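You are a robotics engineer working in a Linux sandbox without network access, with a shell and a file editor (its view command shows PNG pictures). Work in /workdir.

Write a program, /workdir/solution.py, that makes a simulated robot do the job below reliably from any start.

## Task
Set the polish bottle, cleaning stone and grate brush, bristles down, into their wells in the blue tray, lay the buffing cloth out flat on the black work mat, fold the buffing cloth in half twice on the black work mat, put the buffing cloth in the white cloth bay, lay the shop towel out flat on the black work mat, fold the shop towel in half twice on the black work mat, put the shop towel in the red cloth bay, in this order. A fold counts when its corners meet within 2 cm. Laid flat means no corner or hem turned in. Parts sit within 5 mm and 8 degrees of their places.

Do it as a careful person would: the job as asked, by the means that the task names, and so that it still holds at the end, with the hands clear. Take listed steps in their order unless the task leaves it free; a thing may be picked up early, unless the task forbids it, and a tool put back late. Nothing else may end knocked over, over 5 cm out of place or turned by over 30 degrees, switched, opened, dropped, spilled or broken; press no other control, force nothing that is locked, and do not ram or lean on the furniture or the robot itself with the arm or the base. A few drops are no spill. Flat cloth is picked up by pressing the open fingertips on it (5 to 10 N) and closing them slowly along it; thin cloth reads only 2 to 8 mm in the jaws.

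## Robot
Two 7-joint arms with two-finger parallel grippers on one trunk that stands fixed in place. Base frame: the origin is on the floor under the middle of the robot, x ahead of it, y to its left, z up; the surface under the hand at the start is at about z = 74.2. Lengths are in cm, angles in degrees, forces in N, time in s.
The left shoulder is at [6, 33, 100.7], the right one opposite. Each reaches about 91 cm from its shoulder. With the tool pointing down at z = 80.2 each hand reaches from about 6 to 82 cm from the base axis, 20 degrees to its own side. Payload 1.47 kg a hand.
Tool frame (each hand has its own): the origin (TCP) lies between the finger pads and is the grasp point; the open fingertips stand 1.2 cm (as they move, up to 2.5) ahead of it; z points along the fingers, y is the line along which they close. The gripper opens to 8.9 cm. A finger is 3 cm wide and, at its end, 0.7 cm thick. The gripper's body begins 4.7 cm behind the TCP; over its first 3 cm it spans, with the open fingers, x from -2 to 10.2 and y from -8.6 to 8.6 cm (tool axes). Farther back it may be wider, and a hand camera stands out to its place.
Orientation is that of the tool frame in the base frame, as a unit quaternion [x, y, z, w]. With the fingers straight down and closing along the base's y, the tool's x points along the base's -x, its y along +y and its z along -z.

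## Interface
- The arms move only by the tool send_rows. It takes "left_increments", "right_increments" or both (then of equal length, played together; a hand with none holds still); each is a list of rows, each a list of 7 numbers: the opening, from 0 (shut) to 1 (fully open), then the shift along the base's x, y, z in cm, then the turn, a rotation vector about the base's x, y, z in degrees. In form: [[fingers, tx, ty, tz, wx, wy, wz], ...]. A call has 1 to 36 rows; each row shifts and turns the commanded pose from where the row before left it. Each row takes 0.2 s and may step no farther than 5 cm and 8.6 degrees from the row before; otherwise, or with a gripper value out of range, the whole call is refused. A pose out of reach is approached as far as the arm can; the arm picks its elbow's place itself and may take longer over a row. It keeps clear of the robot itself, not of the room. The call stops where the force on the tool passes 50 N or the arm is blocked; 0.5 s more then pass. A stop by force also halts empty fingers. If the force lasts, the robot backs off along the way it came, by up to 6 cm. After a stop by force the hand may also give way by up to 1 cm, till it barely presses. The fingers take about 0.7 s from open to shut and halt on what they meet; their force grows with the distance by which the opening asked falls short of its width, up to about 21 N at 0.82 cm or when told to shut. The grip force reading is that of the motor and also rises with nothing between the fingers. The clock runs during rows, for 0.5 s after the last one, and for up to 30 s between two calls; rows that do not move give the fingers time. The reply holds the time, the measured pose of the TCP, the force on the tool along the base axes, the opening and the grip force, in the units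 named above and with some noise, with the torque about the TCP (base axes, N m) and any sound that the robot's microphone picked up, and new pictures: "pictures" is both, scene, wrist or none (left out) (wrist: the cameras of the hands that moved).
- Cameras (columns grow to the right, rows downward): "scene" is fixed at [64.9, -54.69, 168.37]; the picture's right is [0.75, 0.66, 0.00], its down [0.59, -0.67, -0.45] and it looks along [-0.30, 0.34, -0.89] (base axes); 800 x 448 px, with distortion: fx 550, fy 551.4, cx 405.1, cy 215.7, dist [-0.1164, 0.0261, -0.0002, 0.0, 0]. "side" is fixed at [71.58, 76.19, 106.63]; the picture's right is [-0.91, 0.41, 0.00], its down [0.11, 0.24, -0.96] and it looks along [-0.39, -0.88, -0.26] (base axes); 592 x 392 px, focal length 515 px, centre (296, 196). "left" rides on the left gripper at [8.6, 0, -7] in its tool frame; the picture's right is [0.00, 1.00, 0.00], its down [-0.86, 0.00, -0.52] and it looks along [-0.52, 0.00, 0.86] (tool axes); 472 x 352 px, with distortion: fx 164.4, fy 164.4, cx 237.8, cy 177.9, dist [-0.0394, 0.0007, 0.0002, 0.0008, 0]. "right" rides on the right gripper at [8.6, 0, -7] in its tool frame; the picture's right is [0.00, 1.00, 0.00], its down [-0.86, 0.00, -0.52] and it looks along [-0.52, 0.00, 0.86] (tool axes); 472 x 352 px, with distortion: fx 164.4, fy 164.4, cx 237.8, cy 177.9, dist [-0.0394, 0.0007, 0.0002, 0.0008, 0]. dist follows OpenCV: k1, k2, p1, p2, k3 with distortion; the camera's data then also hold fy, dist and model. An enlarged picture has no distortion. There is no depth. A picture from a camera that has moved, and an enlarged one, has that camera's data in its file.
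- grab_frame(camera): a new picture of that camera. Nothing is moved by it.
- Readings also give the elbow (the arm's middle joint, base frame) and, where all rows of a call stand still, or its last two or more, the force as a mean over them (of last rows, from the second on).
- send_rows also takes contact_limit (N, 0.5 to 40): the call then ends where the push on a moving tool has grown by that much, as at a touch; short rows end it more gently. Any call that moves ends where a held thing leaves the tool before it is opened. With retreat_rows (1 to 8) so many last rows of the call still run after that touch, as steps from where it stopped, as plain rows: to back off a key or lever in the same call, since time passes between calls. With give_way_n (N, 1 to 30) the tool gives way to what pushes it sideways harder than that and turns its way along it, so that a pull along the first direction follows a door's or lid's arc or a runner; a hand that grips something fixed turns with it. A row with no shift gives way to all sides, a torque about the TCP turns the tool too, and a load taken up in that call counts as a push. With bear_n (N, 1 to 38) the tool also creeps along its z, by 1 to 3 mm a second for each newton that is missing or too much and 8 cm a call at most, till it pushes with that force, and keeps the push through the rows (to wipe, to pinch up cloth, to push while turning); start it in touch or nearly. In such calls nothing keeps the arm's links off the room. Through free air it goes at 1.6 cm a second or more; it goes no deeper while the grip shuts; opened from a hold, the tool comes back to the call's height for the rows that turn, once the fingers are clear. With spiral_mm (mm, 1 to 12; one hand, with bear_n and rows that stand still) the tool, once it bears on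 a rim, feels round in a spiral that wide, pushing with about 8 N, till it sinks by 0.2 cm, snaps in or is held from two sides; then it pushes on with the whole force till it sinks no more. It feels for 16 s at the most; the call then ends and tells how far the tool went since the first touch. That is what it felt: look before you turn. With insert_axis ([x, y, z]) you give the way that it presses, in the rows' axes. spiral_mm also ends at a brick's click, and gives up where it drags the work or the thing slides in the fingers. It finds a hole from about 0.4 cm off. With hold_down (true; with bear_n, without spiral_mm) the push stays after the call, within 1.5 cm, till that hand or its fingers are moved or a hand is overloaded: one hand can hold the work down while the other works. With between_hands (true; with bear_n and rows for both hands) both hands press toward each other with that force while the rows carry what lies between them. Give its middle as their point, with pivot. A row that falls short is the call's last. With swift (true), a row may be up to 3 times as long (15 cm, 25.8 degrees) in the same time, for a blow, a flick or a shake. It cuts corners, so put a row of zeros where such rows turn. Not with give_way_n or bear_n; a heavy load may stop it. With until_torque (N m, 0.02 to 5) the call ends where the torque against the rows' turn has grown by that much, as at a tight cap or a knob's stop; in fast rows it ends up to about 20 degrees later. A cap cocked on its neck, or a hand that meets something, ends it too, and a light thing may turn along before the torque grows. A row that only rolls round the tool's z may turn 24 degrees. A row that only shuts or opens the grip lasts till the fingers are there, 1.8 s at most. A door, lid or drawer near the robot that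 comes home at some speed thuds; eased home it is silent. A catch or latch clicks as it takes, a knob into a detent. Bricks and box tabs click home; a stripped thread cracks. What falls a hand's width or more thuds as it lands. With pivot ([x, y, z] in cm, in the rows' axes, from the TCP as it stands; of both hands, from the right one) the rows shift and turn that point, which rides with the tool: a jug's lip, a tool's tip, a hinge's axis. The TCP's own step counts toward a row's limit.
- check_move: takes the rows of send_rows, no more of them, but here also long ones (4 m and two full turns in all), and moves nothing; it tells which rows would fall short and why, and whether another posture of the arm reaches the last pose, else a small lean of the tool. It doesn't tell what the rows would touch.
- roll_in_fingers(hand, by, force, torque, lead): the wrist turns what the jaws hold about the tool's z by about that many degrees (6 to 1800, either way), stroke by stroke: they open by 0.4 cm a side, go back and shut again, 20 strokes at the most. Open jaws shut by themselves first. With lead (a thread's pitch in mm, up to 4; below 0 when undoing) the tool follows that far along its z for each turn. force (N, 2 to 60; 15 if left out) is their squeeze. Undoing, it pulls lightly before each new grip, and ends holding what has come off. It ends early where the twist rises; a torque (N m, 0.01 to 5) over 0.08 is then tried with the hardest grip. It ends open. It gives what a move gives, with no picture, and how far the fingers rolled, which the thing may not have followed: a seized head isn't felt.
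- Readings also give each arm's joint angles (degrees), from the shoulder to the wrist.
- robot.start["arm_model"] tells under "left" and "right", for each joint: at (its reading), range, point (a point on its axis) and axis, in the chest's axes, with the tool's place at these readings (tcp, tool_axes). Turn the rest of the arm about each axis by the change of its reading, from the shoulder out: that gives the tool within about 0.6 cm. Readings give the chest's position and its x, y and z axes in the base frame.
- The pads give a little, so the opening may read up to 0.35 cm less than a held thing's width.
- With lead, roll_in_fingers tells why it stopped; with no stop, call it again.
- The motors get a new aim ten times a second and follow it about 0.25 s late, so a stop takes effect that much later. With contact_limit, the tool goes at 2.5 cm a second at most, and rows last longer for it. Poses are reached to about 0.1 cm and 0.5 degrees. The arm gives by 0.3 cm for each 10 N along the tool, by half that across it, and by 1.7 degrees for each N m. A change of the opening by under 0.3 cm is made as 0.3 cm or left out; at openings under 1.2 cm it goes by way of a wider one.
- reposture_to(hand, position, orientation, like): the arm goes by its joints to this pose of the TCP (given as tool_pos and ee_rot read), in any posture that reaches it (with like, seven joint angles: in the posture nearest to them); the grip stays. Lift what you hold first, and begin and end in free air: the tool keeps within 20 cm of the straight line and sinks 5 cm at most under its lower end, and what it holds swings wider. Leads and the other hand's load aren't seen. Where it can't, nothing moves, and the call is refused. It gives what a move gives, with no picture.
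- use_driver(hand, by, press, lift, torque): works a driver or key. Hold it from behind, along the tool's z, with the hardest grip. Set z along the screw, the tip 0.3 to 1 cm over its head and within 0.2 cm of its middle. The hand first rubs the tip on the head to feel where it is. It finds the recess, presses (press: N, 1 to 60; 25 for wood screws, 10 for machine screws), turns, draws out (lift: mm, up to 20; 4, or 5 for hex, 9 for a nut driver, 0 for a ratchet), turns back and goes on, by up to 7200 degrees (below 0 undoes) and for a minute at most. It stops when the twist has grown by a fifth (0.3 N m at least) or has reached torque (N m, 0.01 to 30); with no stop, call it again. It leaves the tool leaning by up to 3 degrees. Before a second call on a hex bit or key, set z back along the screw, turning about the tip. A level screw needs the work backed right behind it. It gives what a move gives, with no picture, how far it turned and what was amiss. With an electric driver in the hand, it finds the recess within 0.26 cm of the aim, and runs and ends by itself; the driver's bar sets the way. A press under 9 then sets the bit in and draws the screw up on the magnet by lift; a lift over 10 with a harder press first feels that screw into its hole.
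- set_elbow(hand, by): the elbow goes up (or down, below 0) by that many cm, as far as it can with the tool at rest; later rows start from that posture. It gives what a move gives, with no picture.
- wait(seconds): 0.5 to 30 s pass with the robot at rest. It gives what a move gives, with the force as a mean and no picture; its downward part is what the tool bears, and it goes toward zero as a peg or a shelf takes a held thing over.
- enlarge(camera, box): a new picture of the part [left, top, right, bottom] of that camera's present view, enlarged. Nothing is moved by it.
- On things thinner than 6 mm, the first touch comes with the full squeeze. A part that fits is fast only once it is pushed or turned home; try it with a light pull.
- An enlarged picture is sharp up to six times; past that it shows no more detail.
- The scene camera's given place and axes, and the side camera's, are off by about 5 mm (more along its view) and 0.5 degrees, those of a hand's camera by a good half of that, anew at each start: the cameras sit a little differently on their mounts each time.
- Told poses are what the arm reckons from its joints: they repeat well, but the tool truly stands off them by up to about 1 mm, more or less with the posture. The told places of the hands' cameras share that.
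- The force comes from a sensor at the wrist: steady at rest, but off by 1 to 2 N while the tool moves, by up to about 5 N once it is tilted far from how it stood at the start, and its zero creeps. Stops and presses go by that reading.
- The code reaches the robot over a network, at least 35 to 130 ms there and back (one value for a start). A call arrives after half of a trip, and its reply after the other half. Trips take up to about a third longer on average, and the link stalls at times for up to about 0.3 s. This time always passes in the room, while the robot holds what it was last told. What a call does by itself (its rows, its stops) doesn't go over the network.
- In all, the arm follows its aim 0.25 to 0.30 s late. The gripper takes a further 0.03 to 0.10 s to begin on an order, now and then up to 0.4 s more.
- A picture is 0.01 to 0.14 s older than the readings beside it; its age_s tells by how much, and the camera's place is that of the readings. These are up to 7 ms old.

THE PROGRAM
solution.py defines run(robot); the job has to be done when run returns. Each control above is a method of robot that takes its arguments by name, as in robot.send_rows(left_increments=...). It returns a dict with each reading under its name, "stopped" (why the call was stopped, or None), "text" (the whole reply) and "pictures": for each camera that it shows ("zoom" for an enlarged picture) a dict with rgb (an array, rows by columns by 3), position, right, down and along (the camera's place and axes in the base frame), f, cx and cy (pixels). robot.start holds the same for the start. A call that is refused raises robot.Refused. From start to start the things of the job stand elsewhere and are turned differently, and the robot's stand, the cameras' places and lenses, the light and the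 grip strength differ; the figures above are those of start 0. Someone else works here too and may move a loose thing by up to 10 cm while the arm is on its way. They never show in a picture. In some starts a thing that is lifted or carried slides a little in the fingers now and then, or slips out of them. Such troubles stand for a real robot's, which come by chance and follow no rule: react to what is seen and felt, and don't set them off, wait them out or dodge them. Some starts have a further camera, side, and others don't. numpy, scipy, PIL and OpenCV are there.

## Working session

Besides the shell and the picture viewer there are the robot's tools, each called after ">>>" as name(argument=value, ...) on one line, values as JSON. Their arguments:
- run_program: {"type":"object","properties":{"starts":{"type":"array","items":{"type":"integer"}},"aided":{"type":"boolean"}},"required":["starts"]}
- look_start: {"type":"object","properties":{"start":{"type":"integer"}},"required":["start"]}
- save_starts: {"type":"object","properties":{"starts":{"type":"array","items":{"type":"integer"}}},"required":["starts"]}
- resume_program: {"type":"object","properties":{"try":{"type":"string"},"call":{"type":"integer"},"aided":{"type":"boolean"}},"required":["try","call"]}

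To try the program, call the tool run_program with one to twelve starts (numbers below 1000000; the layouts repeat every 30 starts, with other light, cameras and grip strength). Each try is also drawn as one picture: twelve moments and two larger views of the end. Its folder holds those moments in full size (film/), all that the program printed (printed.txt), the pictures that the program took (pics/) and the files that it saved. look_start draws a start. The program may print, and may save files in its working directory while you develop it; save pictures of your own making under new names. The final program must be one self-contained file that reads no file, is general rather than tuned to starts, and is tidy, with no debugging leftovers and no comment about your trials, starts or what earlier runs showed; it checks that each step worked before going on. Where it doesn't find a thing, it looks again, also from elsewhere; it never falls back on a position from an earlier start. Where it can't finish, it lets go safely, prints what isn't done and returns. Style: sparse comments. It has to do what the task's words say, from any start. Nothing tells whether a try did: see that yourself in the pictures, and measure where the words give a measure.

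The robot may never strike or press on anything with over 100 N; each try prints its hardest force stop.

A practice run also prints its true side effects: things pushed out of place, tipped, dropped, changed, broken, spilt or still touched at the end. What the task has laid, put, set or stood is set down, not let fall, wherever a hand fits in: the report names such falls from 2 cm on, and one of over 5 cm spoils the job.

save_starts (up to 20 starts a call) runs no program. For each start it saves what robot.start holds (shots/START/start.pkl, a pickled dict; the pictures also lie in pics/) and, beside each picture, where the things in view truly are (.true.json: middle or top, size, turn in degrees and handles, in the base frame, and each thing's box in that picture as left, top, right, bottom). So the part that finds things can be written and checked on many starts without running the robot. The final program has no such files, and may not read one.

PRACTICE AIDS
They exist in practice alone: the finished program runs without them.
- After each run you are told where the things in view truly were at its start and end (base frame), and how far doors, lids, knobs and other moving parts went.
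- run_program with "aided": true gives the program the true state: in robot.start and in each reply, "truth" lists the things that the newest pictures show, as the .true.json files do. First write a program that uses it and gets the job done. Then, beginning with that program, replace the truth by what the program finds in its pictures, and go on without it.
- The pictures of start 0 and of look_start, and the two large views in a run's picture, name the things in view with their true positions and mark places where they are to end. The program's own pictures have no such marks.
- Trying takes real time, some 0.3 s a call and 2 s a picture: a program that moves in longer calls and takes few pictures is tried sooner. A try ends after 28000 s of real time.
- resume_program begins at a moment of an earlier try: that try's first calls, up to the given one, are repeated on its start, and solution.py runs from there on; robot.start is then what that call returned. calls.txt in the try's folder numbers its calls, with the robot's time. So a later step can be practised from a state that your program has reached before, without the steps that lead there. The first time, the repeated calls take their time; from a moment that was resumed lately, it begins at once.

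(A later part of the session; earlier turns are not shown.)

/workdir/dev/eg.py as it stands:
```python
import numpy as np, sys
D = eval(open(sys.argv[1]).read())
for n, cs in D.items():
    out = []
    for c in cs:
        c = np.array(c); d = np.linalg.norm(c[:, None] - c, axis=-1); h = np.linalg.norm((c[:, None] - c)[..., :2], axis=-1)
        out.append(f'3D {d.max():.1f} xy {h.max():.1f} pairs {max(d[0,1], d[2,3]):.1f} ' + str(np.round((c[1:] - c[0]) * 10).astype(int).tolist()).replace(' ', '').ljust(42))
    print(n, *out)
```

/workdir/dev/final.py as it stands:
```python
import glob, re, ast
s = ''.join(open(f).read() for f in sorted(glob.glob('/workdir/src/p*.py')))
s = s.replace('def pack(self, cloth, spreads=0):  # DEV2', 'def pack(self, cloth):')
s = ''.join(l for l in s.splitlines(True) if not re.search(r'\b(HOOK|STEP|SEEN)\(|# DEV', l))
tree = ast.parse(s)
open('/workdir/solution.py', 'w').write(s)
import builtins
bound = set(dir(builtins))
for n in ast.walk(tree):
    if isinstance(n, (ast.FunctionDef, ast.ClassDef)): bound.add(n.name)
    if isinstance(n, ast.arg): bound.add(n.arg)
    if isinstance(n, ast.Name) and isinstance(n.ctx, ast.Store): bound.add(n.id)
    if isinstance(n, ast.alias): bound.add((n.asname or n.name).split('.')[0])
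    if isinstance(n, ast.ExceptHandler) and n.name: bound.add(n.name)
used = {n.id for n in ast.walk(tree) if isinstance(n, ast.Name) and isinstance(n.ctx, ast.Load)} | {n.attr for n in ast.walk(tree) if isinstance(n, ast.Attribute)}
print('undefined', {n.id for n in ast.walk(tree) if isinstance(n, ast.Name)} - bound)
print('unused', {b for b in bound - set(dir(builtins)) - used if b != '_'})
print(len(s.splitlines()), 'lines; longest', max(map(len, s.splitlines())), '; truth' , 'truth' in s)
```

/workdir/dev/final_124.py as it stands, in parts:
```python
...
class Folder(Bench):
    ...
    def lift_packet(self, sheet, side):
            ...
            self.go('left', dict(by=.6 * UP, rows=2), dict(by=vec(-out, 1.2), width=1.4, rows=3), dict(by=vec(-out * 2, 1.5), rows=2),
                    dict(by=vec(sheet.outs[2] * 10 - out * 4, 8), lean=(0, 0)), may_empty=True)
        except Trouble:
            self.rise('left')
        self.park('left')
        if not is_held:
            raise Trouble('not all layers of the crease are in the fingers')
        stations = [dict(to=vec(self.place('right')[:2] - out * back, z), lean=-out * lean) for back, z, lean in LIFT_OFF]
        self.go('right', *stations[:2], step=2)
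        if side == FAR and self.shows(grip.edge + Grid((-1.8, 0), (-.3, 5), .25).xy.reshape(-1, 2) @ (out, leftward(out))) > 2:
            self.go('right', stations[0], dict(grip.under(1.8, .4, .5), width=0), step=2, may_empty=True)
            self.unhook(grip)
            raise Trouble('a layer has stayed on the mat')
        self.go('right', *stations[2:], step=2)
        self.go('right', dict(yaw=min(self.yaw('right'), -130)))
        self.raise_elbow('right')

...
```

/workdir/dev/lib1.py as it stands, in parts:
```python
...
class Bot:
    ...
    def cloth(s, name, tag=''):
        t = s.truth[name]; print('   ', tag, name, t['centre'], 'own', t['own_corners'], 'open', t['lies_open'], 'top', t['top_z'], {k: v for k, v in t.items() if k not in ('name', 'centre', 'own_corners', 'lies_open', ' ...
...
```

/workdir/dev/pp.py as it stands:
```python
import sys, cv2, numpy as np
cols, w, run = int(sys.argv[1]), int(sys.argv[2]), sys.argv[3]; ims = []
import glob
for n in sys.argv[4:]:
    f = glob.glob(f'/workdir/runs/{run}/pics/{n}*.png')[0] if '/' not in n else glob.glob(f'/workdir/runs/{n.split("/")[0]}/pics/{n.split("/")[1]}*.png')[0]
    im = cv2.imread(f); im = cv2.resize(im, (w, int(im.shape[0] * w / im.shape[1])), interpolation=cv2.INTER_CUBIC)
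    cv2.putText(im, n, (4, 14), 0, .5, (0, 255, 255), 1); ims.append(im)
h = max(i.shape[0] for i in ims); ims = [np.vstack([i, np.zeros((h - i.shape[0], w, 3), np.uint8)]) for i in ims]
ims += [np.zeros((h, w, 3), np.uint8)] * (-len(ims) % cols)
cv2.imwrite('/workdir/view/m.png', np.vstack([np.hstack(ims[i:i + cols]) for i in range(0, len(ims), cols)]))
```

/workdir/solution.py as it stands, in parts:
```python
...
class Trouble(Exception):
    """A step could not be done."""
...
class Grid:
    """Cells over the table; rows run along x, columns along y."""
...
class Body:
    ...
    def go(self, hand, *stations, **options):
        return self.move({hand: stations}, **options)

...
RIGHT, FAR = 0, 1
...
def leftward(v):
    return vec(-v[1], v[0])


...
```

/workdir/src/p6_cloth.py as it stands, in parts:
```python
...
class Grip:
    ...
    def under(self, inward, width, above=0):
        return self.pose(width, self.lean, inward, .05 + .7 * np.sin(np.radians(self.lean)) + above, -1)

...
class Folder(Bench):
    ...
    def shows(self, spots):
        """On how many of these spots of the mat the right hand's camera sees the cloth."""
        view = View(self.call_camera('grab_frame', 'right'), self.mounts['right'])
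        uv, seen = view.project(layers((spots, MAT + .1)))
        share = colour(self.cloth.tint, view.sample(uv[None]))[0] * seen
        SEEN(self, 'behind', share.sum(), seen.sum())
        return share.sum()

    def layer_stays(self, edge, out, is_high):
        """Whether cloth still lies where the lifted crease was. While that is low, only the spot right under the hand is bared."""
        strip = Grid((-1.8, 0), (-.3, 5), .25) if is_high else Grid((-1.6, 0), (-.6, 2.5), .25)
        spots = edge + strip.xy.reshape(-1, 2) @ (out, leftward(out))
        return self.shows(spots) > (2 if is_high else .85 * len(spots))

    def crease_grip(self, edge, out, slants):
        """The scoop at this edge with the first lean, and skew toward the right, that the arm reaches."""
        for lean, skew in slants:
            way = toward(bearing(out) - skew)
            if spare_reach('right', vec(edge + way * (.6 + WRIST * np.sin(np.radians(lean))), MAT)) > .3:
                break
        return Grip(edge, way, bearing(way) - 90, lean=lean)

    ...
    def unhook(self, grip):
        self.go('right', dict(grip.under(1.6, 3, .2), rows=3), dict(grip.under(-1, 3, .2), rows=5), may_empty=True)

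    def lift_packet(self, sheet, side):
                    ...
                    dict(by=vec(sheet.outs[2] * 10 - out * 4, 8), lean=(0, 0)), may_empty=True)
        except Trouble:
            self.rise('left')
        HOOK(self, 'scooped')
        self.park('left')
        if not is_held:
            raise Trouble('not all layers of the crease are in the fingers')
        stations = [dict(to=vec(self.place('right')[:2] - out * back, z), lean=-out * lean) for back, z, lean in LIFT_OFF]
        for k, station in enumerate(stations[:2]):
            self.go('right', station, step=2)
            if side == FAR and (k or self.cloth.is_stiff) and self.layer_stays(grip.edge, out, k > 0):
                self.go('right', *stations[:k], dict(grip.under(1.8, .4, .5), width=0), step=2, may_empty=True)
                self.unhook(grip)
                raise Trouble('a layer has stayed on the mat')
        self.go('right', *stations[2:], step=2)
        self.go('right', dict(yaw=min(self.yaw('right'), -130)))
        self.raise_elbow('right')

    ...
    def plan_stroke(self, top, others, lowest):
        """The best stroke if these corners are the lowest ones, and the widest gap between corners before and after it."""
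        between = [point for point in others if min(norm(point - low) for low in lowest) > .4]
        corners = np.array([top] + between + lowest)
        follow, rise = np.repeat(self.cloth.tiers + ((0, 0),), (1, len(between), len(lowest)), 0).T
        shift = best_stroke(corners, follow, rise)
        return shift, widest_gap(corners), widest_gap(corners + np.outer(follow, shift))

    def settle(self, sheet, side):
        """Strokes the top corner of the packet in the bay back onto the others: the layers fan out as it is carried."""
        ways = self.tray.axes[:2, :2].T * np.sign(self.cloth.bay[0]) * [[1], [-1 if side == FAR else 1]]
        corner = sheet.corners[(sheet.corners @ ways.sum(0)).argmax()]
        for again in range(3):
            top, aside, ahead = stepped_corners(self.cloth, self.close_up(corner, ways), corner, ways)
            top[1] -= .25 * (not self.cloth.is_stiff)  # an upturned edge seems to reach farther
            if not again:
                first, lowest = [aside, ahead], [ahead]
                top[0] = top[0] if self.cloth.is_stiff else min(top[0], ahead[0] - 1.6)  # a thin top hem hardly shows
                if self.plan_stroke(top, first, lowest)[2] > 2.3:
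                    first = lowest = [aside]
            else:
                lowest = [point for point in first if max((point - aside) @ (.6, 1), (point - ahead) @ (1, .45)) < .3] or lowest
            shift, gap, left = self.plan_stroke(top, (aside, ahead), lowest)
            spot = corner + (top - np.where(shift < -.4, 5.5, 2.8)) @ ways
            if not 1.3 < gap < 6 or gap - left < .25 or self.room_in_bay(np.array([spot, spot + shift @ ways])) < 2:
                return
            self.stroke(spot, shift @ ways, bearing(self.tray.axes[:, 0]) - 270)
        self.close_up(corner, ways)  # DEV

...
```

View /workdir/view/m.png

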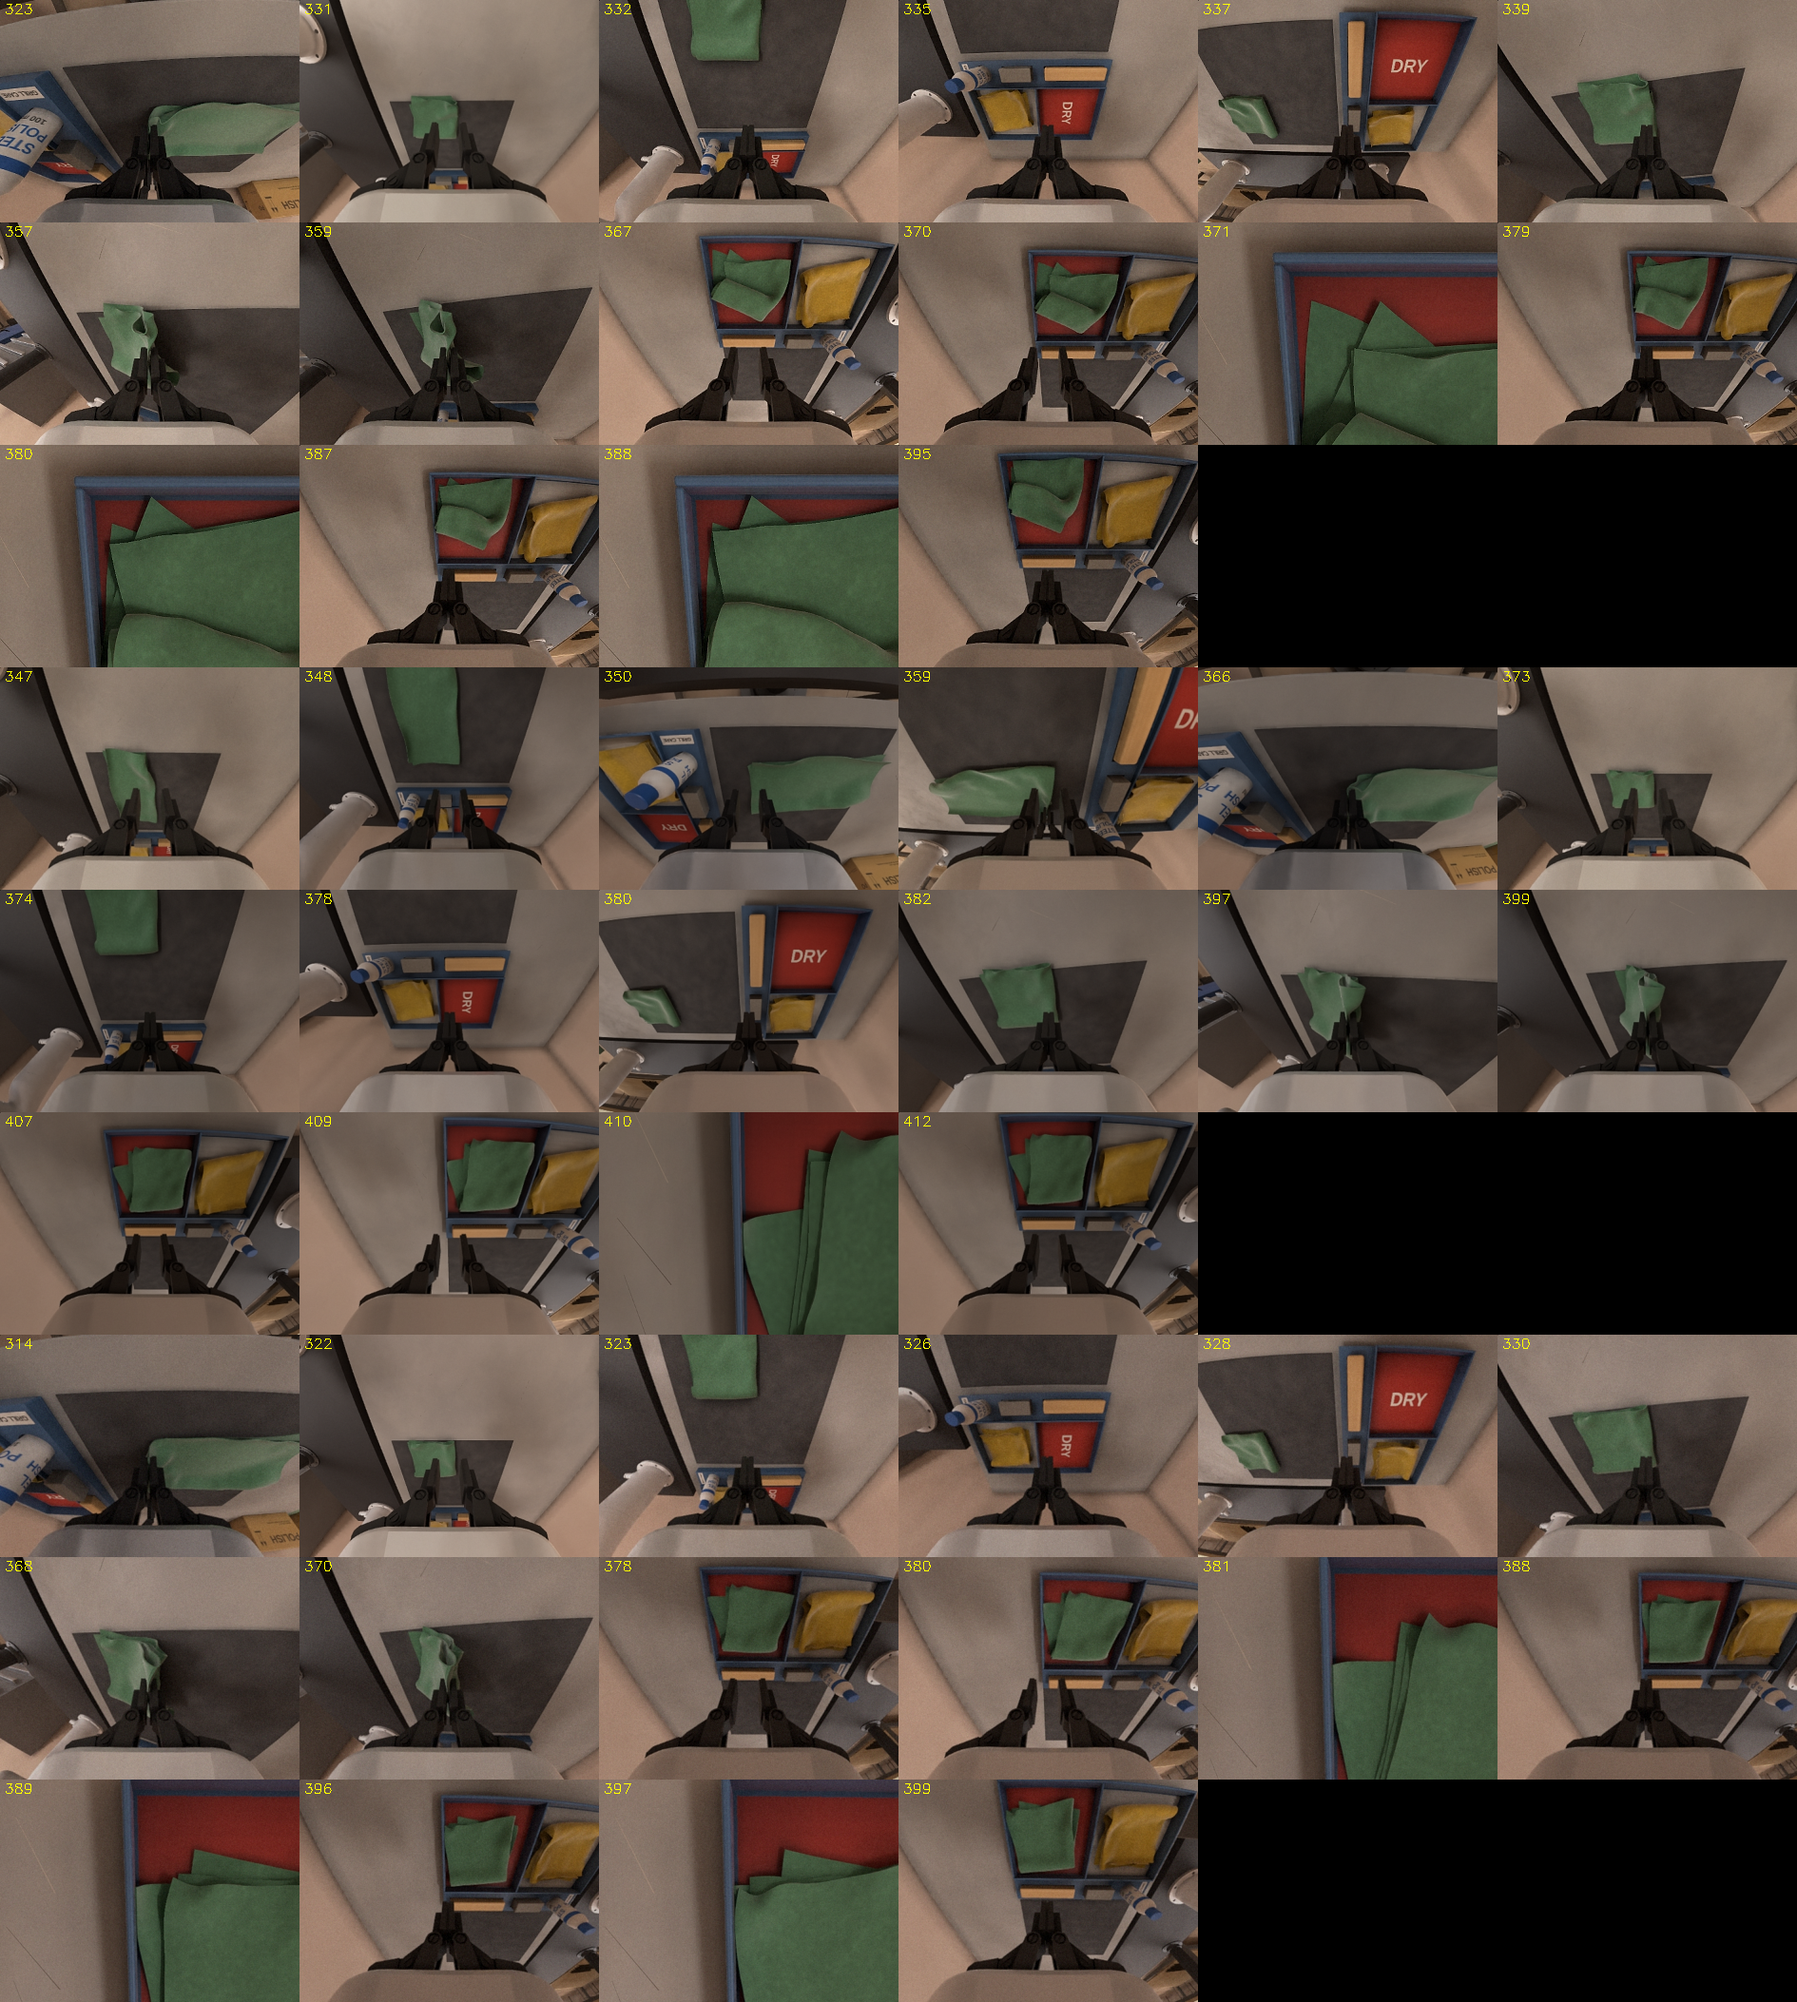

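```bash
cd /workdir; python3 - <<'E'
p='/workdir/src/p6_cloth.py'; s=open(p).read()
old=s[s.index("        for k, station in enumerate(stations[:2]):"):s.index("        self.go('right', *stations[2:], step=2)")]
new='''        self.go('right', *stations[:2], step=2)
        if side == FAR and self.shows(grip.edge + Grid((-1.8, 0), (-.3, 5), .25).xy.reshape(-1, 2) @ (out, leftward(out))) > 2:
            self.go('right', stations[0], dict(grip.under(1.8, .4, .5), width=0), step=2, may_empty=True)
            self.unhook(grip)
            raise Trouble('a layer has stayed on the mat')
'''
s=s.replace(old,new)
s=s[:s.index("    def layer_stays(")]+s[s.index("    def crease_grip(self"):]
s=s.replace("if self.plan_stroke(top, first, lowest)[2] > 2.3:","if self.cloth.is_stiff and self.plan_stroke(top, first, lowest)[2] > 2.3:")
open(p,'w').write(s)
E
python3 dev/final.py; diff dev/final_124.py solution.py; grep -n "open(\|imwrite\|truth\|pickle\|import " solution.py
```

```text
undefined set()
unused {'run'}
1695 lines; longest 170 ; truth False
1545a1546,1553
>     def plan_stroke(self, top, others, lowest):
>         """The best stroke if these corners are the lowest ones, and the widest gap between corners before and after it."""
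>         between = [point for point in others if min(norm(point - low) for low in lowest) > .4]
>         corners = np.array([top] + between + lowest)
>         follow, rise = np.repeat(self.cloth.tiers + ((0, 0),), (1, len(between), len(lowest)), 0).T
>         shift = best_stroke(corners, follow, rise)
>         return shift, widest_gap(corners), widest_gap(corners + np.outer(follow, shift))
> 
1554c1562
<                 first, lowest = (aside, ahead), [ahead]
---
>                 first, lowest = [aside, ahead], [ahead]
1555a1564,1565
>                 if self.cloth.is_stiff and self.plan_stroke(top, first, lowest)[2] > 2.3:
>                     first = lowest = [aside]
1558,1562c1568
<             between = [point for point in (aside, ahead) if min(norm(point - low) for low in lowest) > .4]
<             corners = np.array([top] + between + lowest)
<             follow, rise = np.repeat(self.cloth.tiers + ((0, 0),), (1, len(between), len(lowest)), 0).T
<             shift = best_stroke(corners, follow, rise)
<             gain = widest_gap(corners) - widest_gap(corners + np.outer(follow, shift))
---
>             shift, gap, left = self.plan_stroke(top, (aside, ahead), lowest)
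1564c1570
<             if not 1.3 < widest_gap(corners) < 6 or gain < .25 or self.room_in_bay(np.array([spot, spot + shift @ ways])) < 2:
---
>             if not 1.3 < gap < 6 or gap - left < .25 or self.room_in_bay(np.array([spot, spot + shift @ ways])) < 2:
2:from collections import Counter
3:from dataclasses import dataclass
5:import cv2
6:import numpy as np
7:from scipy.spatial.transform import Rotation
```

>>> run_program(starts=[97,98,99,100,101,102,103,104,105,106])

```text
start 97: the program ran to its end; ended at 702 s after 378 calls; force stops 0; side effects: none; picture: runs/126_start97/film.png
truly, at the start (base frame, cm): polish bottle middle [64.0, -5.3, 80.1], turned 24.0 degrees; cleaning stone middle [53.5, -17.0, 76.3], turned -14.0 degrees; grate brush middle [48.7, 1.5, 76.1], turned 29.0 degrees; buffing cloth middle [42.0, 22.6, 74.6], its own corners [[31.5, 36.2, 74.1], [33.3, 9.6, 74.1], [51.9, 9.1, 74.1], [51.5, 35.3, 74.1]], 62% lying open; black work mat top [50.6, -11.1, 74.2], turned -90.0 degrees; white cloth bay top [41.6, -45.3, 74.3], turned -90.0 degrees; shop towel middle [67.4, 27.7, 74.8], its own corners [[61.5, 41.7, 74.1], [54.0, 16.5, 74.2], [75.7, 14.1, 74.1], [79.5, 39.6, 74.1]], 61% lying open; red cloth bay top [59.6, -45.3, 74.3], turned -90.0 degrees; care kit tray middle [50.6, -42.1, 75.5], turned -90.0 degrees
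truly, at the end (base frame, cm): polish bottle middle [37.7, -32.5, 80.3], turned 24.0 degrees; cleaning stone middle [46.5, -32.6, 76.5], turned -90.0 degrees; grate brush middle [59.9, -32.6, 76.3], turned 90.0 degrees; buffing cloth middle [40.2, -44.1, 74.8], its own corners [[33.9, -38.0, 74.5], [32.9, -37.6, 76.0], [32.7, -37.0, 75.1], [34.8, -37.9, 74.6]], 29% lying open; black work mat top [50.6, -11.1, 74.2], turned -90.0 degrees; white cloth bay top [41.4, -45.3, 74.3], turned -90.0 degrees; shop towel middle [59.3, -45.6, 75.0], its own corners [[66.3, -51.7, 74.5], [65.8, -52.4, 75.2], [66.4, -51.8, 74.6], [64.7, -52.6, 74.8]], 26% lying open; red cloth bay top [59.4, -45.4, 74.3], turned -90.0 degrees; care kit tray middle [50.4, -42.2, 75.5], turned -90.0 degrees
cleaning stone: the part did not sink into its well
grate brush: stopped in row 12 (right hand): the held thing left the tool; the commanded pose is now the measured one

start 98: the program ran to its end; ended at 702 s after 394 calls; force stops 0; side effects: none; picture: runs/126_start98/film.png
truly, at the start (base frame, cm): polish bottle middle [54.2, -4.1, 80.1], turned 105.0 degrees; cleaning stone middle [52.4, -17.3, 76.3], turned -41.0 degrees; grate brush middle [35.8, -12.0, 76.1], turned 14.0 degrees; buffing cloth middle [37.0, 22.6, 74.6], its own corners [[26.5, 36.2, 74.1], [28.3, 9.6, 74.1], [46.9, 9.1, 74.1], [46.5, 35.3, 74.1]], 62% lying open; black work mat top [45.6, -11.1, 74.2], turned -90.0 degrees; white cloth bay top [36.6, -45.3, 74.3], turned -90.0 degrees; shop towel middle [62.3, 23.3, 74.9], its own corners [[54.3, 36.2, 74.1], [50.6, 10.3, 74.2], [72.7, 11.2, 74.1], [72.6, 36.9, 74.1]], 61% lying open; red cloth bay top [54.6, -45.3, 74.3], turned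 -90.0 degrees; care kit tray middle [45.6, -42.1, 75.5], turned -90.0 degrees
truly, at the end (base frame, cm): polish bottle middle [32.8, -32.6, 80.3], turned 105.0 degrees; cleaning stone middle [41.6, -32.6, 76.5], turned -89.0 degrees; grate brush middle [55.1, -32.6, 76.3], turned 90.0 degrees; buffing cloth middle [36.0, -44.1, 74.9], its own corners [[29.1, -38.0, 74.5], [29.6, -37.7, 76.0], [28.4, -37.5, 74.9], [30.1, -37.8, 74.7]], 28% lying open; black work mat top [45.6, -11.1, 74.2], turned -90.0 degrees; white cloth bay top [36.6, -45.3, 74.3], turned -90.0 degrees; shop towel middle [55.2, -46.7, 75.0], its own corners [[60.5, -39.4, 74.5], [62.0, -40.9, 75.7], [62.7, -40.0, 74.5], [61.6, -41.9, 74.5]], 28% lying open; red cloth bay top [54.6, -45.3, 74.3], turned -90.0 degrees; care kit tray middle [45.6, -42.1, 75.5], turned -90.0 degrees
shop towel: a hand fell short of its place

start 99: the program ran to its end; ended at 785 s after 425 calls; force stops 0; side effects: none; picture: runs/126_start99/film.png
truly, at the start (base frame, cm): polish bottle middle [46.0, 8.9, 80.1], turned 34.0 degrees; cleaning stone middle [59.8, 9.8, 76.3], turned 100.0 degrees; grate brush middle [42.6, -1.7, 76.1], turned 109.0 degrees; buffing cloth middle [35.0, 39.1, 74.6], its own corners [[24.5, 52.5, 74.1], [26.0, 26.3, 74.1], [44.7, 25.4, 74.1], [44.8, 51.5, 74.1]], 62% lying open; black work mat top [45.6, 3.9, 74.2], turned -90.0 degrees; white cloth bay top [36.6, -30.3, 74.3], turned -90.0 degrees; shop towel middle [61.6, 38.3, 74.8], its own corners [[51.3, 49.6, 74.1], [52.5, 23.3, 74.2], [74.0, 28.2, 74.1], [69.1, 53.6, 74.1]], 60% lying open; red cloth bay top [54.6, -30.3, 74.3], turned -90.0 degrees; care kit tray middle [45.6, -27.1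, 75.5], turned -90.0 degrees
truly, at the end (base frame, cm): polish bottle middle [32.8, -17.5, 80.3], turned 33.0 degrees; cleaning stone middle [41.6, -17.5, 76.5], turned 90.0 degrees; grate brush middle [55.0, -17.5, 76.3], turned 90.0 degrees; buffing cloth middle [35.5, -29.8, 75.0], its own corners [[29.3, -23.2, 74.5], [29.5, -22.7, 76.0], [28.4, -22.5, 75.0], [29.8, -24.8, 74.7]], 27% lying open; black work mat top [45.6, 3.9, 74.2], turned -90.0 degrees; white cloth bay top [36.5, -30.3, 74.3], turned -90.0 degrees; shop towel middle [54.8, -30.6, 75.1], its own corners [[62.0, -36.2, 74.5], [61.9, -36.1, 75.6], [62.3, -36.3, 74.6], [61.6, -36.7, 74.7]], 25% lying open; red cloth bay top [54.5, -30.4, 74.3], turned -90.0 degrees; care kit tray middle [45.5, -27.1, 75.5], turned -90.0 degrees
cleaning stone: stopped in row 7 (right hand): the held thing left the tool; the commanded pose is now the measured one

start 100: the program ran to its end; ended at 643 s after 359 calls; force stops 0; side effects: none; picture: runs/126_start100/film.png
truly, at the start (base frame, cm): polish bottle middle [54.4, -2.2, 80.1], turned -38.0 degrees; cleaning stone middle [45.6, -12.7, 76.3], turned -79.0 degrees; grate brush middle [68.0, 2.0, 76.1], turned 46.0 degrees; buffing cloth middle [39.8, 32.7, 74.6], its own corners [[29.5, 46.2, 74.1], [30.7, 20.0, 74.1], [49.5, 19.0, 74.1], [49.7, 45.1, 74.1]], 63% lying open; black work mat top [50.6, -1.1, 74.2], turned -90.0 degrees; white cloth bay top [41.6, -35.3, 74.3], turned -90.0 degrees; shop towel middle [64.3, 35.2, 74.9], its own corners [[55.5, 47.7, 74.1], [53.2, 21.6, 74.2], [75.3, 23.6, 74.1], [73.8, 49.3, 74.1]], 61% lying open; red cloth bay top [59.6, -35.3, 74.3], turned -90.0 degrees; care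 kit tray middle [50.6, -32.1, 75.5], turned -90.0 degrees
truly, at the end (base frame, cm): polish bottle middle [37.9, -22.6, 80.3], turned -38.0 degrees; cleaning stone middle [46.5, -22.5, 76.5], turned -91.0 degrees; grate brush middle [60.1, -22.6, 76.3], turned 90.0 degrees; buffing cloth middle [41.4, -34.9, 74.9], its own corners [[34.9, -28.5, 74.6], [34.7, -28.7, 75.9], [34.0, -28.6, 75.5], [35.3, -28.3, 74.7]], 27% lying open; black work mat top [50.6, -1.1, 74.2], turned -90.0 degrees; white cloth bay top [41.6, -35.3, 74.3], turned -90.0 degrees; shop towel middle [60.3, -36.1, 75.0], its own corners [[67.1, -42.5, 74.5], [66.8, -42.7, 75.0], [66.9, -43.4, 74.6], [66.5, -42.8, 74.6]], 28% lying open; red cloth bay top [59.6, -35.4, 74.3], turned -90.0 degrees; care kit tray middle [50.6, -32.2, 75.5], turned -90.0 degrees

start 101: the program ran to its end; ended at 698 s after 384 calls; force stops 0; side effects: none; picture: runs/126_start101/film.png
truly, at the start (base frame, cm): polish bottle middle [68.6, 0.9, 80.1], turned -104.0 degrees; cleaning stone middle [51.9, 8.5, 76.3], turned 107.0 degrees; grate brush middle [43.6, 2.1, 76.1], turned -6.0 degrees; buffing cloth middle [47.0, 32.6, 74.6], its own corners [[36.5, 46.2, 74.1], [38.3, 19.6, 74.1], [56.9, 19.1, 74.1], [56.5, 45.3, 74.1]], 62% lying open; black work mat top [55.6, -1.1, 74.2], turned -90.0 degrees; white cloth bay top [46.6, -35.3, 74.3], turned -90.0 degrees; shop towel middle [70.9, 32.0, 74.8], its own corners [[63.9, 45.5, 74.1], [58.3, 20.0, 74.2], [80.6, 19.3, 74.1], [82.1, 44.9, 74.1]], 61% lying open; red cloth bay top [64.6, -35.3, 74.3], turned -90.0 degrees; care kit tray middle [55.6, -32.1, 75.5], turned -90.0 degrees
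truly, at the end (base frame, cm): polish bottle middle [42.5, -22.3, 80.3], turned -105.0 degrees; cleaning stone middle [51.1, -22.5, 76.5], turned 90.0 degrees; grate brush middle [64.7, -22.7, 76.3], turned -90.0 degrees; buffing cloth middle [45.4, -34.2, 74.9], its own corners [[38.1, -29.7, 74.5], [37.5, -29.2, 76.3], [37.5, -27.5, 75.3], [39.2, -28.8, 74.5]], 28% lying open; black work mat top [55.6, -1.1, 74.2], turned -90.0 degrees; white cloth bay top [46.2, -35.3, 74.3], turned -91.0 degrees; shop towel middle [65.0, -35.3, 75.0], its own corners [[72.2, -41.2, 74.5], [72.2, -40.9, 75.0], [72.4, -41.2, 74.7], [72.2, -41.4, 74.7]], 26% lying open; red cloth bay top [64.2, -35.4, 74.3], turned -91.0 degrees; care kit tray middle [55.2, -32.2, 75.5], turned -91.0 degrees
Not done: the buffing cloth is at its bay, but does not lie in it as a neat packet.

start 102: the program ran to its end; ended at 698 s after 384 calls; force stops 0; side effects: none; picture: runs/126_start102/film.png
truly, at the start (base frame, cm): polish bottle middle [45.2, -6.3, 80.1], turned -30.0 degrees; cleaning stone middle [57.0, -1.9, 76.3], turned -51.0 degrees; grate brush middle [59.2, 6.2, 76.1], turned 80.0 degrees; buffing cloth middle [39.5, 36.3, 74.6], its own corners [[28.9, 49.6, 74.1], [30.6, 23.6, 74.1], [49.4, 22.7, 74.1], [49.2, 48.9, 74.1]], 62% lying open; black work mat top [50.6, -1.1, 74.2], turned -90.0 degrees; white cloth bay top [41.6, -35.3, 74.3], turned -90.0 degrees; shop towel middle [65.6, 35.2, 74.8], its own corners [[55.1, 46.2, 74.1], [56.8, 20.1, 74.2], [78.2, 25.4, 74.1], [72.8, 50.6, 74.1]], 60% lying open; red cloth bay top [59.6, -35.3, 74.3], turned -90.0 degrees; care kit tray middle [50.6, -32.1, 75.5], turned -90.0 degrees
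truly, at the end (base frame, cm): polish bottle middle [37.9, -22.4, 80.3], turned -30.0 degrees; cleaning stone middle [46.6, -22.6, 76.5], turned -90.0 degrees; grate brush middle [60.1, -22.5, 76.3], turned 90.0 degrees; buffing cloth middle [41.2, -35.2, 74.9], its own corners [[34.3, -28.8, 74.5], [34.1, -29.8, 76.1], [33.5, -29.5, 75.0], [35.2, -28.8, 74.7]], 28% lying open; black work mat top [50.6, -1.1, 74.2], turned -90.0 degrees; white cloth bay top [41.7, -35.3, 74.3], turned -90.0 degrees; shop towel middle [61.6, -34.2, 75.6], its own corners [[62.5, -27.5, 74.5], [65.3, -41.0, 76.9], [66.2, -41.4, 76.2], [63.1, -30.7, 74.5]], 27% lying open; red cloth bay top [59.7, -35.3, 74.3], turned -90.0 degrees; care kit tray middle [50.7, -32.1, 75.5], turned -90.0 degrees
Not done: the shop towel is at its bay, but does not lie in it as a neat packet.

start 103: the program ran to its end; ended at 611 s after 332 calls; force stops 0; side effects: none; picture: runs/126_start103/film.png
truly, at the start (base frame, cm): polish bottle middle [55.4, -18.4, 80.1], turned -158.0 degrees; cleaning stone middle [53.7, -7.3, 76.3], turned 176.0 degrees; grate brush middle [38.1, -16.9, 76.1], turned 15.0 degrees; buffing cloth middle [39.8, 24.3, 74.6], its own corners [[29.1, 37.5, 74.1], [30.9, 11.4, 74.1], [49.6, 10.7, 74.1], [49.6, 36.8, 74.1]], 62% lying open; black work mat top [50.6, -11.1, 74.2], turned -90.0 degrees; white cloth bay top [41.6, -45.3, 74.3], turned -90.0 degrees; shop towel middle [65.2, 25.6, 74.8], its own corners [[56.7, 38.3, 74.1], [54.0, 12.2, 74.1], [76.0, 13.8, 74.1], [75.0, 39.5, 74.1]], 61% lying open; red cloth bay top [59.6, -45.3, 74.3], turned -90.0 degrees; care kit tray middle [50.6, -42.1, 75.5], turned -90.0 degrees
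truly, at the end (base frame, cm): polish bottle middle [37.7, -32.4, 80.3], turned -158.0 degrees; cleaning stone middle [46.4, -32.5, 76.5], turned 90.0 degrees; grate brush middle [60.0, -32.6, 76.3], turned -90.0 degrees; buffing cloth middle [40.6, -44.2, 74.9], its own corners [[34.8, -37.7, 74.5], [34.7, -36.4, 75.6], [34.0, -36.3, 75.3], [35.2, -38.4, 74.6]], 28% lying open; black work mat top [50.6, -11.1, 74.2], turned -90.0 degrees; white cloth bay top [41.4, -45.3, 74.3], turned -90.0 degrees; shop towel middle [60.0, -45.9, 75.0], its own corners [[66.8, -51.6, 74.5], [66.8, -51.3, 75.1], [66.9, -52.9, 74.6], [66.9, -52.2, 74.6]], 27% lying open; red cloth bay top [59.4, -45.4, 74.3], turned -90.0 degrees; care kit tray middle [50.5, -42.1, 75.5], turned -90.0 degrees

start 104: the program ran to its end; ended at 607 s after 340 calls; force stops 0; side effects: none; picture: runs/126_start104/film.png
truly, at the start (base frame, cm): polish bottle middle [48.1, -0.5, 80.1], turned 104.0 degrees; cleaning stone middle [65.7, -17.7, 76.3], turned -140.0 degrees; grate brush middle [50.8, -12.7, 76.1], turned -134.0 degrees; buffing cloth middle [42.0, 27.6, 74.6], its own corners [[31.5, 41.2, 74.1], [33.3, 14.6, 74.1], [51.9, 14.1, 74.1], [51.5, 40.3, 74.1]], 62% lying open; black work mat top [50.6, -6.1, 74.2], turned -90.0 degrees; white cloth bay top [41.6, -40.3, 74.3], turned -90.0 degrees; shop towel middle [67.3, 32.7, 74.9], its own corners [[59.7, 45.9, 74.1], [55.0, 20.2, 74.2], [77.2, 20.3, 74.1], [78.0, 45.9, 74.1]], 61% lying open; red cloth bay top [59.6, -40.3, 74.3], turned -90.0 degrees; care kit tray middle [50.6, -37.1, 75.5], turned -90.0 degrees; polish carton middle [90.2, 39.1, 80.5], turned -88.0 degrees
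truly, at the end (base frame, cm): polish bottle middle [37.7, -27.5, 80.3], turned 103.0 degrees; cleaning stone middle [46.3, -27.6, 76.5], turned -91.0 degrees; grate brush middle [59.9, -27.7, 76.3], turned -90.0 degrees; buffing cloth middle [40.2, -39.8, 74.9], its own corners [[34.0, -33.0, 74.5], [33.8, -33.7, 75.8], [32.8, -33.2, 74.6], [34.3, -32.8, 74.8]], 27% lying open; black work mat top [50.6, -6.1, 74.2], turned -90.0 degrees; white cloth bay top [41.3, -40.3, 74.3], turned -90.0 degrees; shop towel middle [59.6, -40.7, 75.0], its own corners [[66.7, -47.4, 74.5], [65.7, -46.9, 75.2], [65.7, -48.1, 74.7], [65.6, -47.7, 74.6]], 27% lying open; red cloth bay top [59.3, -40.4, 74.3], turned -90.0 degrees; care kit tray middle [50.4, -37.2, 75.5], turned -90.0 degrees

start 105: the program ran to its end; ended at 682 s after 385 calls; force stops 0; side effects: none; picture: runs/126_start105/film.png
truly, at the start (base frame, cm): polish bottle middle [43.8, -10.1, 80.1], turned 174.0 degrees; cleaning stone middle [41.4, -3.0, 76.3], turned -124.0 degrees; grate brush middle [55.3, -4.0, 76.1], turned -67.0 degrees; buffing cloth middle [35.2, 33.0, 74.6], its own corners [[24.3, 46.2, 74.1], [26.6, 19.9, 74.1], [45.3, 19.6, 74.1], [44.7, 45.7, 74.1]], 63% lying open; black work mat top [45.6, -1.1, 74.2], turned -90.0 degrees; white cloth bay top [36.6, -35.3, 74.3], turned -90.0 degrees; shop towel middle [64.2, 35.2, 74.9], its own corners [[59.2, 49.6, 74.1], [49.9, 25.0, 74.2], [71.7, 21.1, 74.1], [77.2, 46.3, 74.1]], 61% lying open; red cloth bay top [54.6, -35.3, 74.3], turned -90.0 degrees; care kit tray middle [45.6, -32.1, 75.5], turned -90.0 degrees
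truly, at the end (base frame, cm): polish bottle middle [32.7, -22.4, 80.3], turned 173.0 degrees; cleaning stone middle [41.3, -22.5, 76.5], turned -90.0 degrees; grate brush middle [54.8, -22.6, 76.3], turned -90.0 degrees; buffing cloth middle [35.8, -34.6, 74.9], its own corners [[29.0, -28.5, 74.5], [28.5, -29.7, 76.4], [28.3, -28.4, 75.3], [30.2, -28.2, 74.7]], 28% lying open; black work mat top [45.6, -1.1, 74.2], turned -90.0 degrees; white cloth bay top [36.4, -35.3, 74.3], turned -90.0 degrees; shop towel middle [54.8, -35.9, 74.9], its own corners [[61.4, -28.9, 74.5], [61.3, -29.2, 75.0], [61.1, -29.0, 74.7], [62.4, -30.9, 75.0]], 26% lying open; red cloth bay top [54.4, -35.3, 74.3], turned -90.0 degrees; care kit tray middle [45.4, -32.1, 75.5], turned -90.0 degrees
shop towel: not all layers of the crease are in the fingers

start 106: the program ran to its end; ended at 639 s after 350 calls; force stops 0; side effects: none; picture: runs/126_start106/film.png
truly, at the start (base frame, cm): polish bottle middle [27.2, 10.8, 80.1], turned 85.0 degrees; cleaning stone middle [30.1, -8.2, 76.3], turned -154.0 degrees; grate brush middle [45.7, -10.5, 76.1], turned -119.0 degrees; buffing cloth middle [29.9, 32.8, 74.5], its own corners [[18.2, 45.6, 74.1], [21.8, 19.4, 74.1], [40.4, 19.8, 74.1], [38.9, 45.9, 74.1]], 64% lying open; black work mat top [40.6, -1.1, 74.2], turned -90.0 degrees; white cloth bay top [31.6, -35.3, 74.3], turned -90.0 degrees; shop towel middle [56.3, 35.7, 74.8], its own corners [[51.8, 50.2, 74.1], [41.9, 25.9, 74.2], [63.5, 21.4, 74.1], [69.6, 46.4, 74.1]], 61% lying open; red cloth bay top [49.6, -35.3, 74.3], turned -90.0 degrees; care kit tray middle [40.6, -32.1, 75.5], turned -90.0 degrees
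truly, at the end (base frame, cm): polish bottle middle [27.7, -22.4, 80.3], turned 84.0 degrees; cleaning stone middle [36.2, -22.5, 76.5], turned 89.0 degrees; grate brush middle [50.0, -22.7, 76.4], turned -90.0 degrees; buffing cloth middle [31.2, -34.3, 74.9], its own corners [[24.0, -28.0, 74.5], [24.1, -28.9, 76.0], [24.4, -27.9, 75.5], [24.8, -27.8, 74.7]], 26% lying open; black work mat top [40.6, -1.1, 74.2], turned -90.0 degrees; white cloth bay top [31.2, -35.3, 74.3], turned -90.0 degrees; shop towel middle [50.0, -35.4, 74.9], its own corners [[56.3, -42.1, 74.5], [56.3, -41.9, 75.0], [56.3, -42.6, 74.6], [56.0, -42.6, 74.5]], 27% lying open; red cloth bay top [49.2, -35.4, 74.3], turned -90.0 degrees; care kit tray middle [40.3, -32.1, 75.5], turned -90.0 degrees; polish carton middle [80.2, 44.1, 80.5], turned -88.0 degrees
```

```bash
cd /workdir; cat > dev/e126.txt <<'E'
{97:([[33.9,-38.0,74.5],[32.9,-37.6,76.0],[32.7,-37.0,75.1],[34.8,-37.9,74.6]],[[66.3,-51.7,74.5],[65.8,-52.4,75.2],[66.4,-51.8,74.6],[64.7,-52.6,74.8]]),
98:([[29.1,-38.0,74.5],[29.6,-37.7,76.0],[28.4,-37.5,74.9],[30.1,-37.8,74.7]],[[60.5,-39.4,74.5],[62.0,-40.9,75.7],[62.7,-40.0,74.5],[61.6,-41.9,74.5]]),
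99:([[29.3,-23.2,74.5],[29.5,-22.7,76.0],[28.4,-22.5,75.0],[29.8,-24.8,74.7]],[[62.0,-36.2,74.5],[61.9,-36.1,75.6],[62.3,-36.3,74.6],[61.6,-36.7,74.7]]),
100:([[34.9,-28.5,74.6],[34.7,-28.7,75.9],[34.0,-28.6,75.5],[35.3,-28.3,74.7]],[[67.1,-42.5,74.5],[66.8,-42.7,75.0],[66.9,-43.4,74.6],[66.5,-42.8,74.6]]),
101:([[38.1,-29.7,74.5],[37.5,-29.2,76.3],[37.5,-27.5,75.3],[39.2,-28.8,74.5]],[[72.2,-41.2,74.5],[72.2,-40.9,75.0],[72.4,-41.2,74.7],[72.2,-41.4,74.7]]),
102:([[34.3,-28.8,74.5],[34.1,-29.8,76.1],[33.5,-29.5,75.0],[35.2,-28.8,74.7]],[[62.5,-27.5,74.5],[65.3,-41.0,76.9],[66.2,-41.4,76.2],[63.1,-30.7,74.5]]),
103:([[34.8,-37.7,74.5],[34.7,-36.4,75.6],[34.0,-36.3,75.3],[35.2,-38.4,74.6]],[[66.8,-51.6,74.5],[66.8,-51.3,75.1],[66.9,-52.9,74.6],[66.9,-52.2,74.6]]),
104:([[34.0,-33.0,74.5],[33.8,-33.7,75.8],[32.8,-33.2,74.6],[34.3,-32.8,74.8]],[[66.7,-47.4,74.5],[65.7,-46.9,75.2],[65.7,-48.1,74.7],[65.6,-47.7,74.6]]),
105:([[29.0,-28.5,74.5],[28.5,-29.7,76.4],[28.3,-28.4,75.3],[30.2,-28.2,74.7]],[[61.4,-28.9,74.5],[61.3,-29.2,75.0],[61.1,-29.0,74.7],[62.4,-30.9,75.0]]),
106:([[24.0,-28.0,74.5],[24.1,-28.9,76.0],[24.4,-27.9,75.5],[24.8,-27.8,74.7]],[[56.3,-42.1,74.5],[56.3,-41.9,75.0],[56.3,-42.6,74.6],[56.0,-42.6,74.5]])}
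E
python3 dev/eg.py dev/e126.txt | cut -c1-110; P=$(ls runs/126_start102/pics | grep png | cut -d_ -f1 | tail -15 | tr '\n' ' '); python3 dev/pp.py 5 315 126_start102 $P
```

```text
97 3D 2.4 xy 2.3 pairs 2.3 [[-10,4,15],[-12,10,6],[9,1,1]]            3D 1.9 xy 1.9 pairs 1.9 [[-5,-7,7],[1,-1
98 3D 1.7 xy 1.7 pairs 1.7 [[5,3,15],[-7,5,4],[10,2,2]]               3D 2.7 xy 2.7 pairs 2.4 [[15,-15,12],[22
99 3D 2.7 xy 2.7 pairs 2.7 [[2,5,15],[-9,7,5],[5,-16,2]]              3D 1.1 xy 0.8 pairs 1.1 [[-1,1,11],[3,-1
100 3D 1.6 xy 1.3 pairs 1.6 [[-2,-2,13],[-9,-1,9],[4,2,1]]             3D 0.9 xy 0.9 pairs 0.7 [[-3,-2,5],[-2,
101 3D 2.5 xy 2.3 pairs 2.3 [[-6,5,18],[-6,22,8],[11,9,0]]             3D 0.6 xy 0.5 pairs 0.6 [[0,3,5],[2,0,2
102 3D 2.0 xy 1.8 pairs 1.9 [[-2,-10,16],[-8,-7,5],[9,0,2]]            3D 14.5 xy 14.4 pairs 14.0 [[28,-135,24
103 3D 2.5 xy 2.4 pairs 2.5 [[-1,13,11],[-8,14,8],[4,-7,1]]            3D 1.7 xy 1.6 pairs 0.7 [[0,3,6],[1,-13
104 3D 1.6 xy 1.6 pairs 1.6 [[-2,-7,13],[-12,-2,1],[3,2,3]]            3D 1.3 xy 1.2 pairs 1.3 [[-10,5,7],[-10
105 3D 2.8 xy 2.3 pairs 2.3 [[-5,-12,19],[-7,1,8],[12,3,2]]            3D 2.3 xy 2.3 pairs 2.3 [[-1,-3,5],[-3,
106 3D 1.8 xy 1.3 pairs 1.8 [[1,-9,15],[4,1,10],[8,2,2]]               3D 0.9 xy 0.8 pairs 0.5 [[0,2,5],[0,-5,
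```

View /workdir/view/m.png

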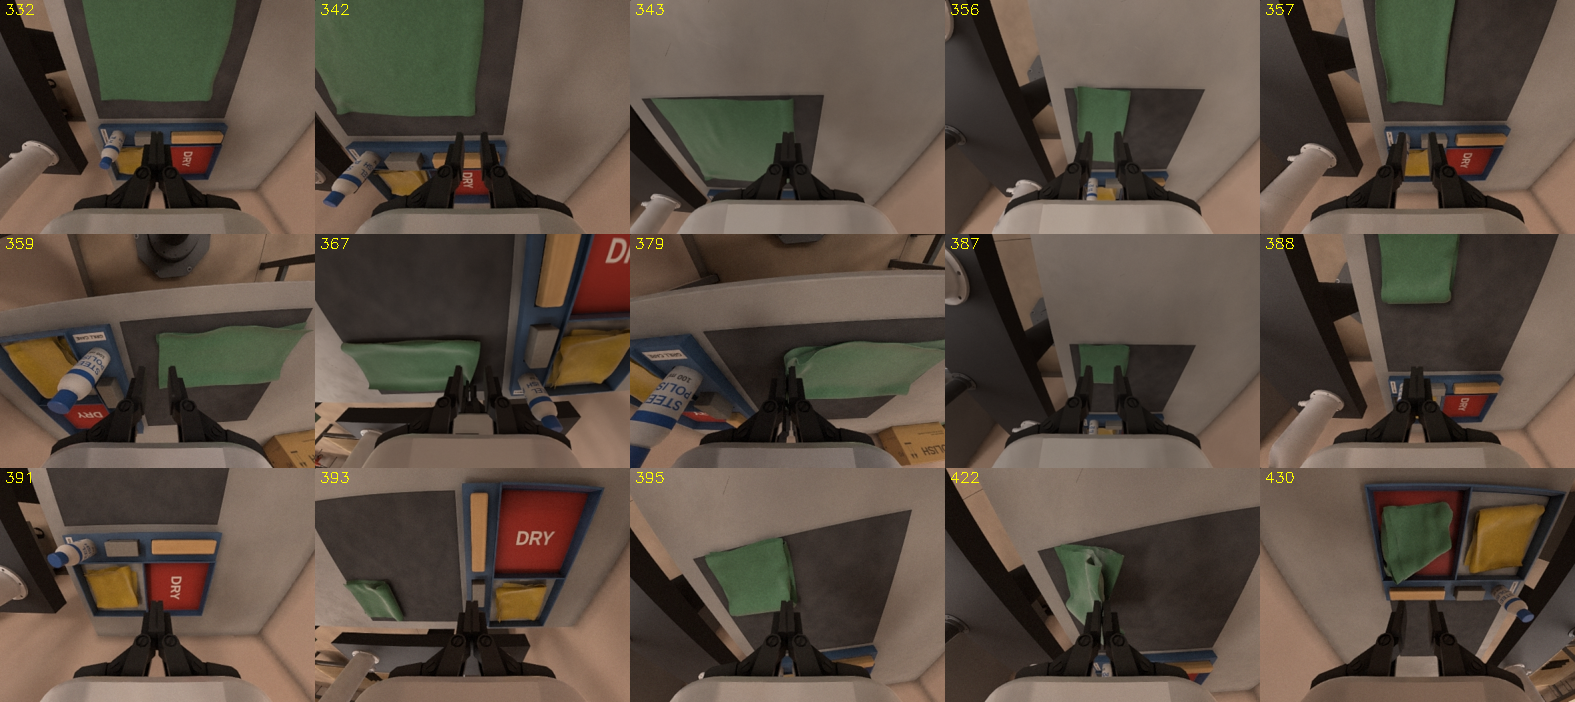

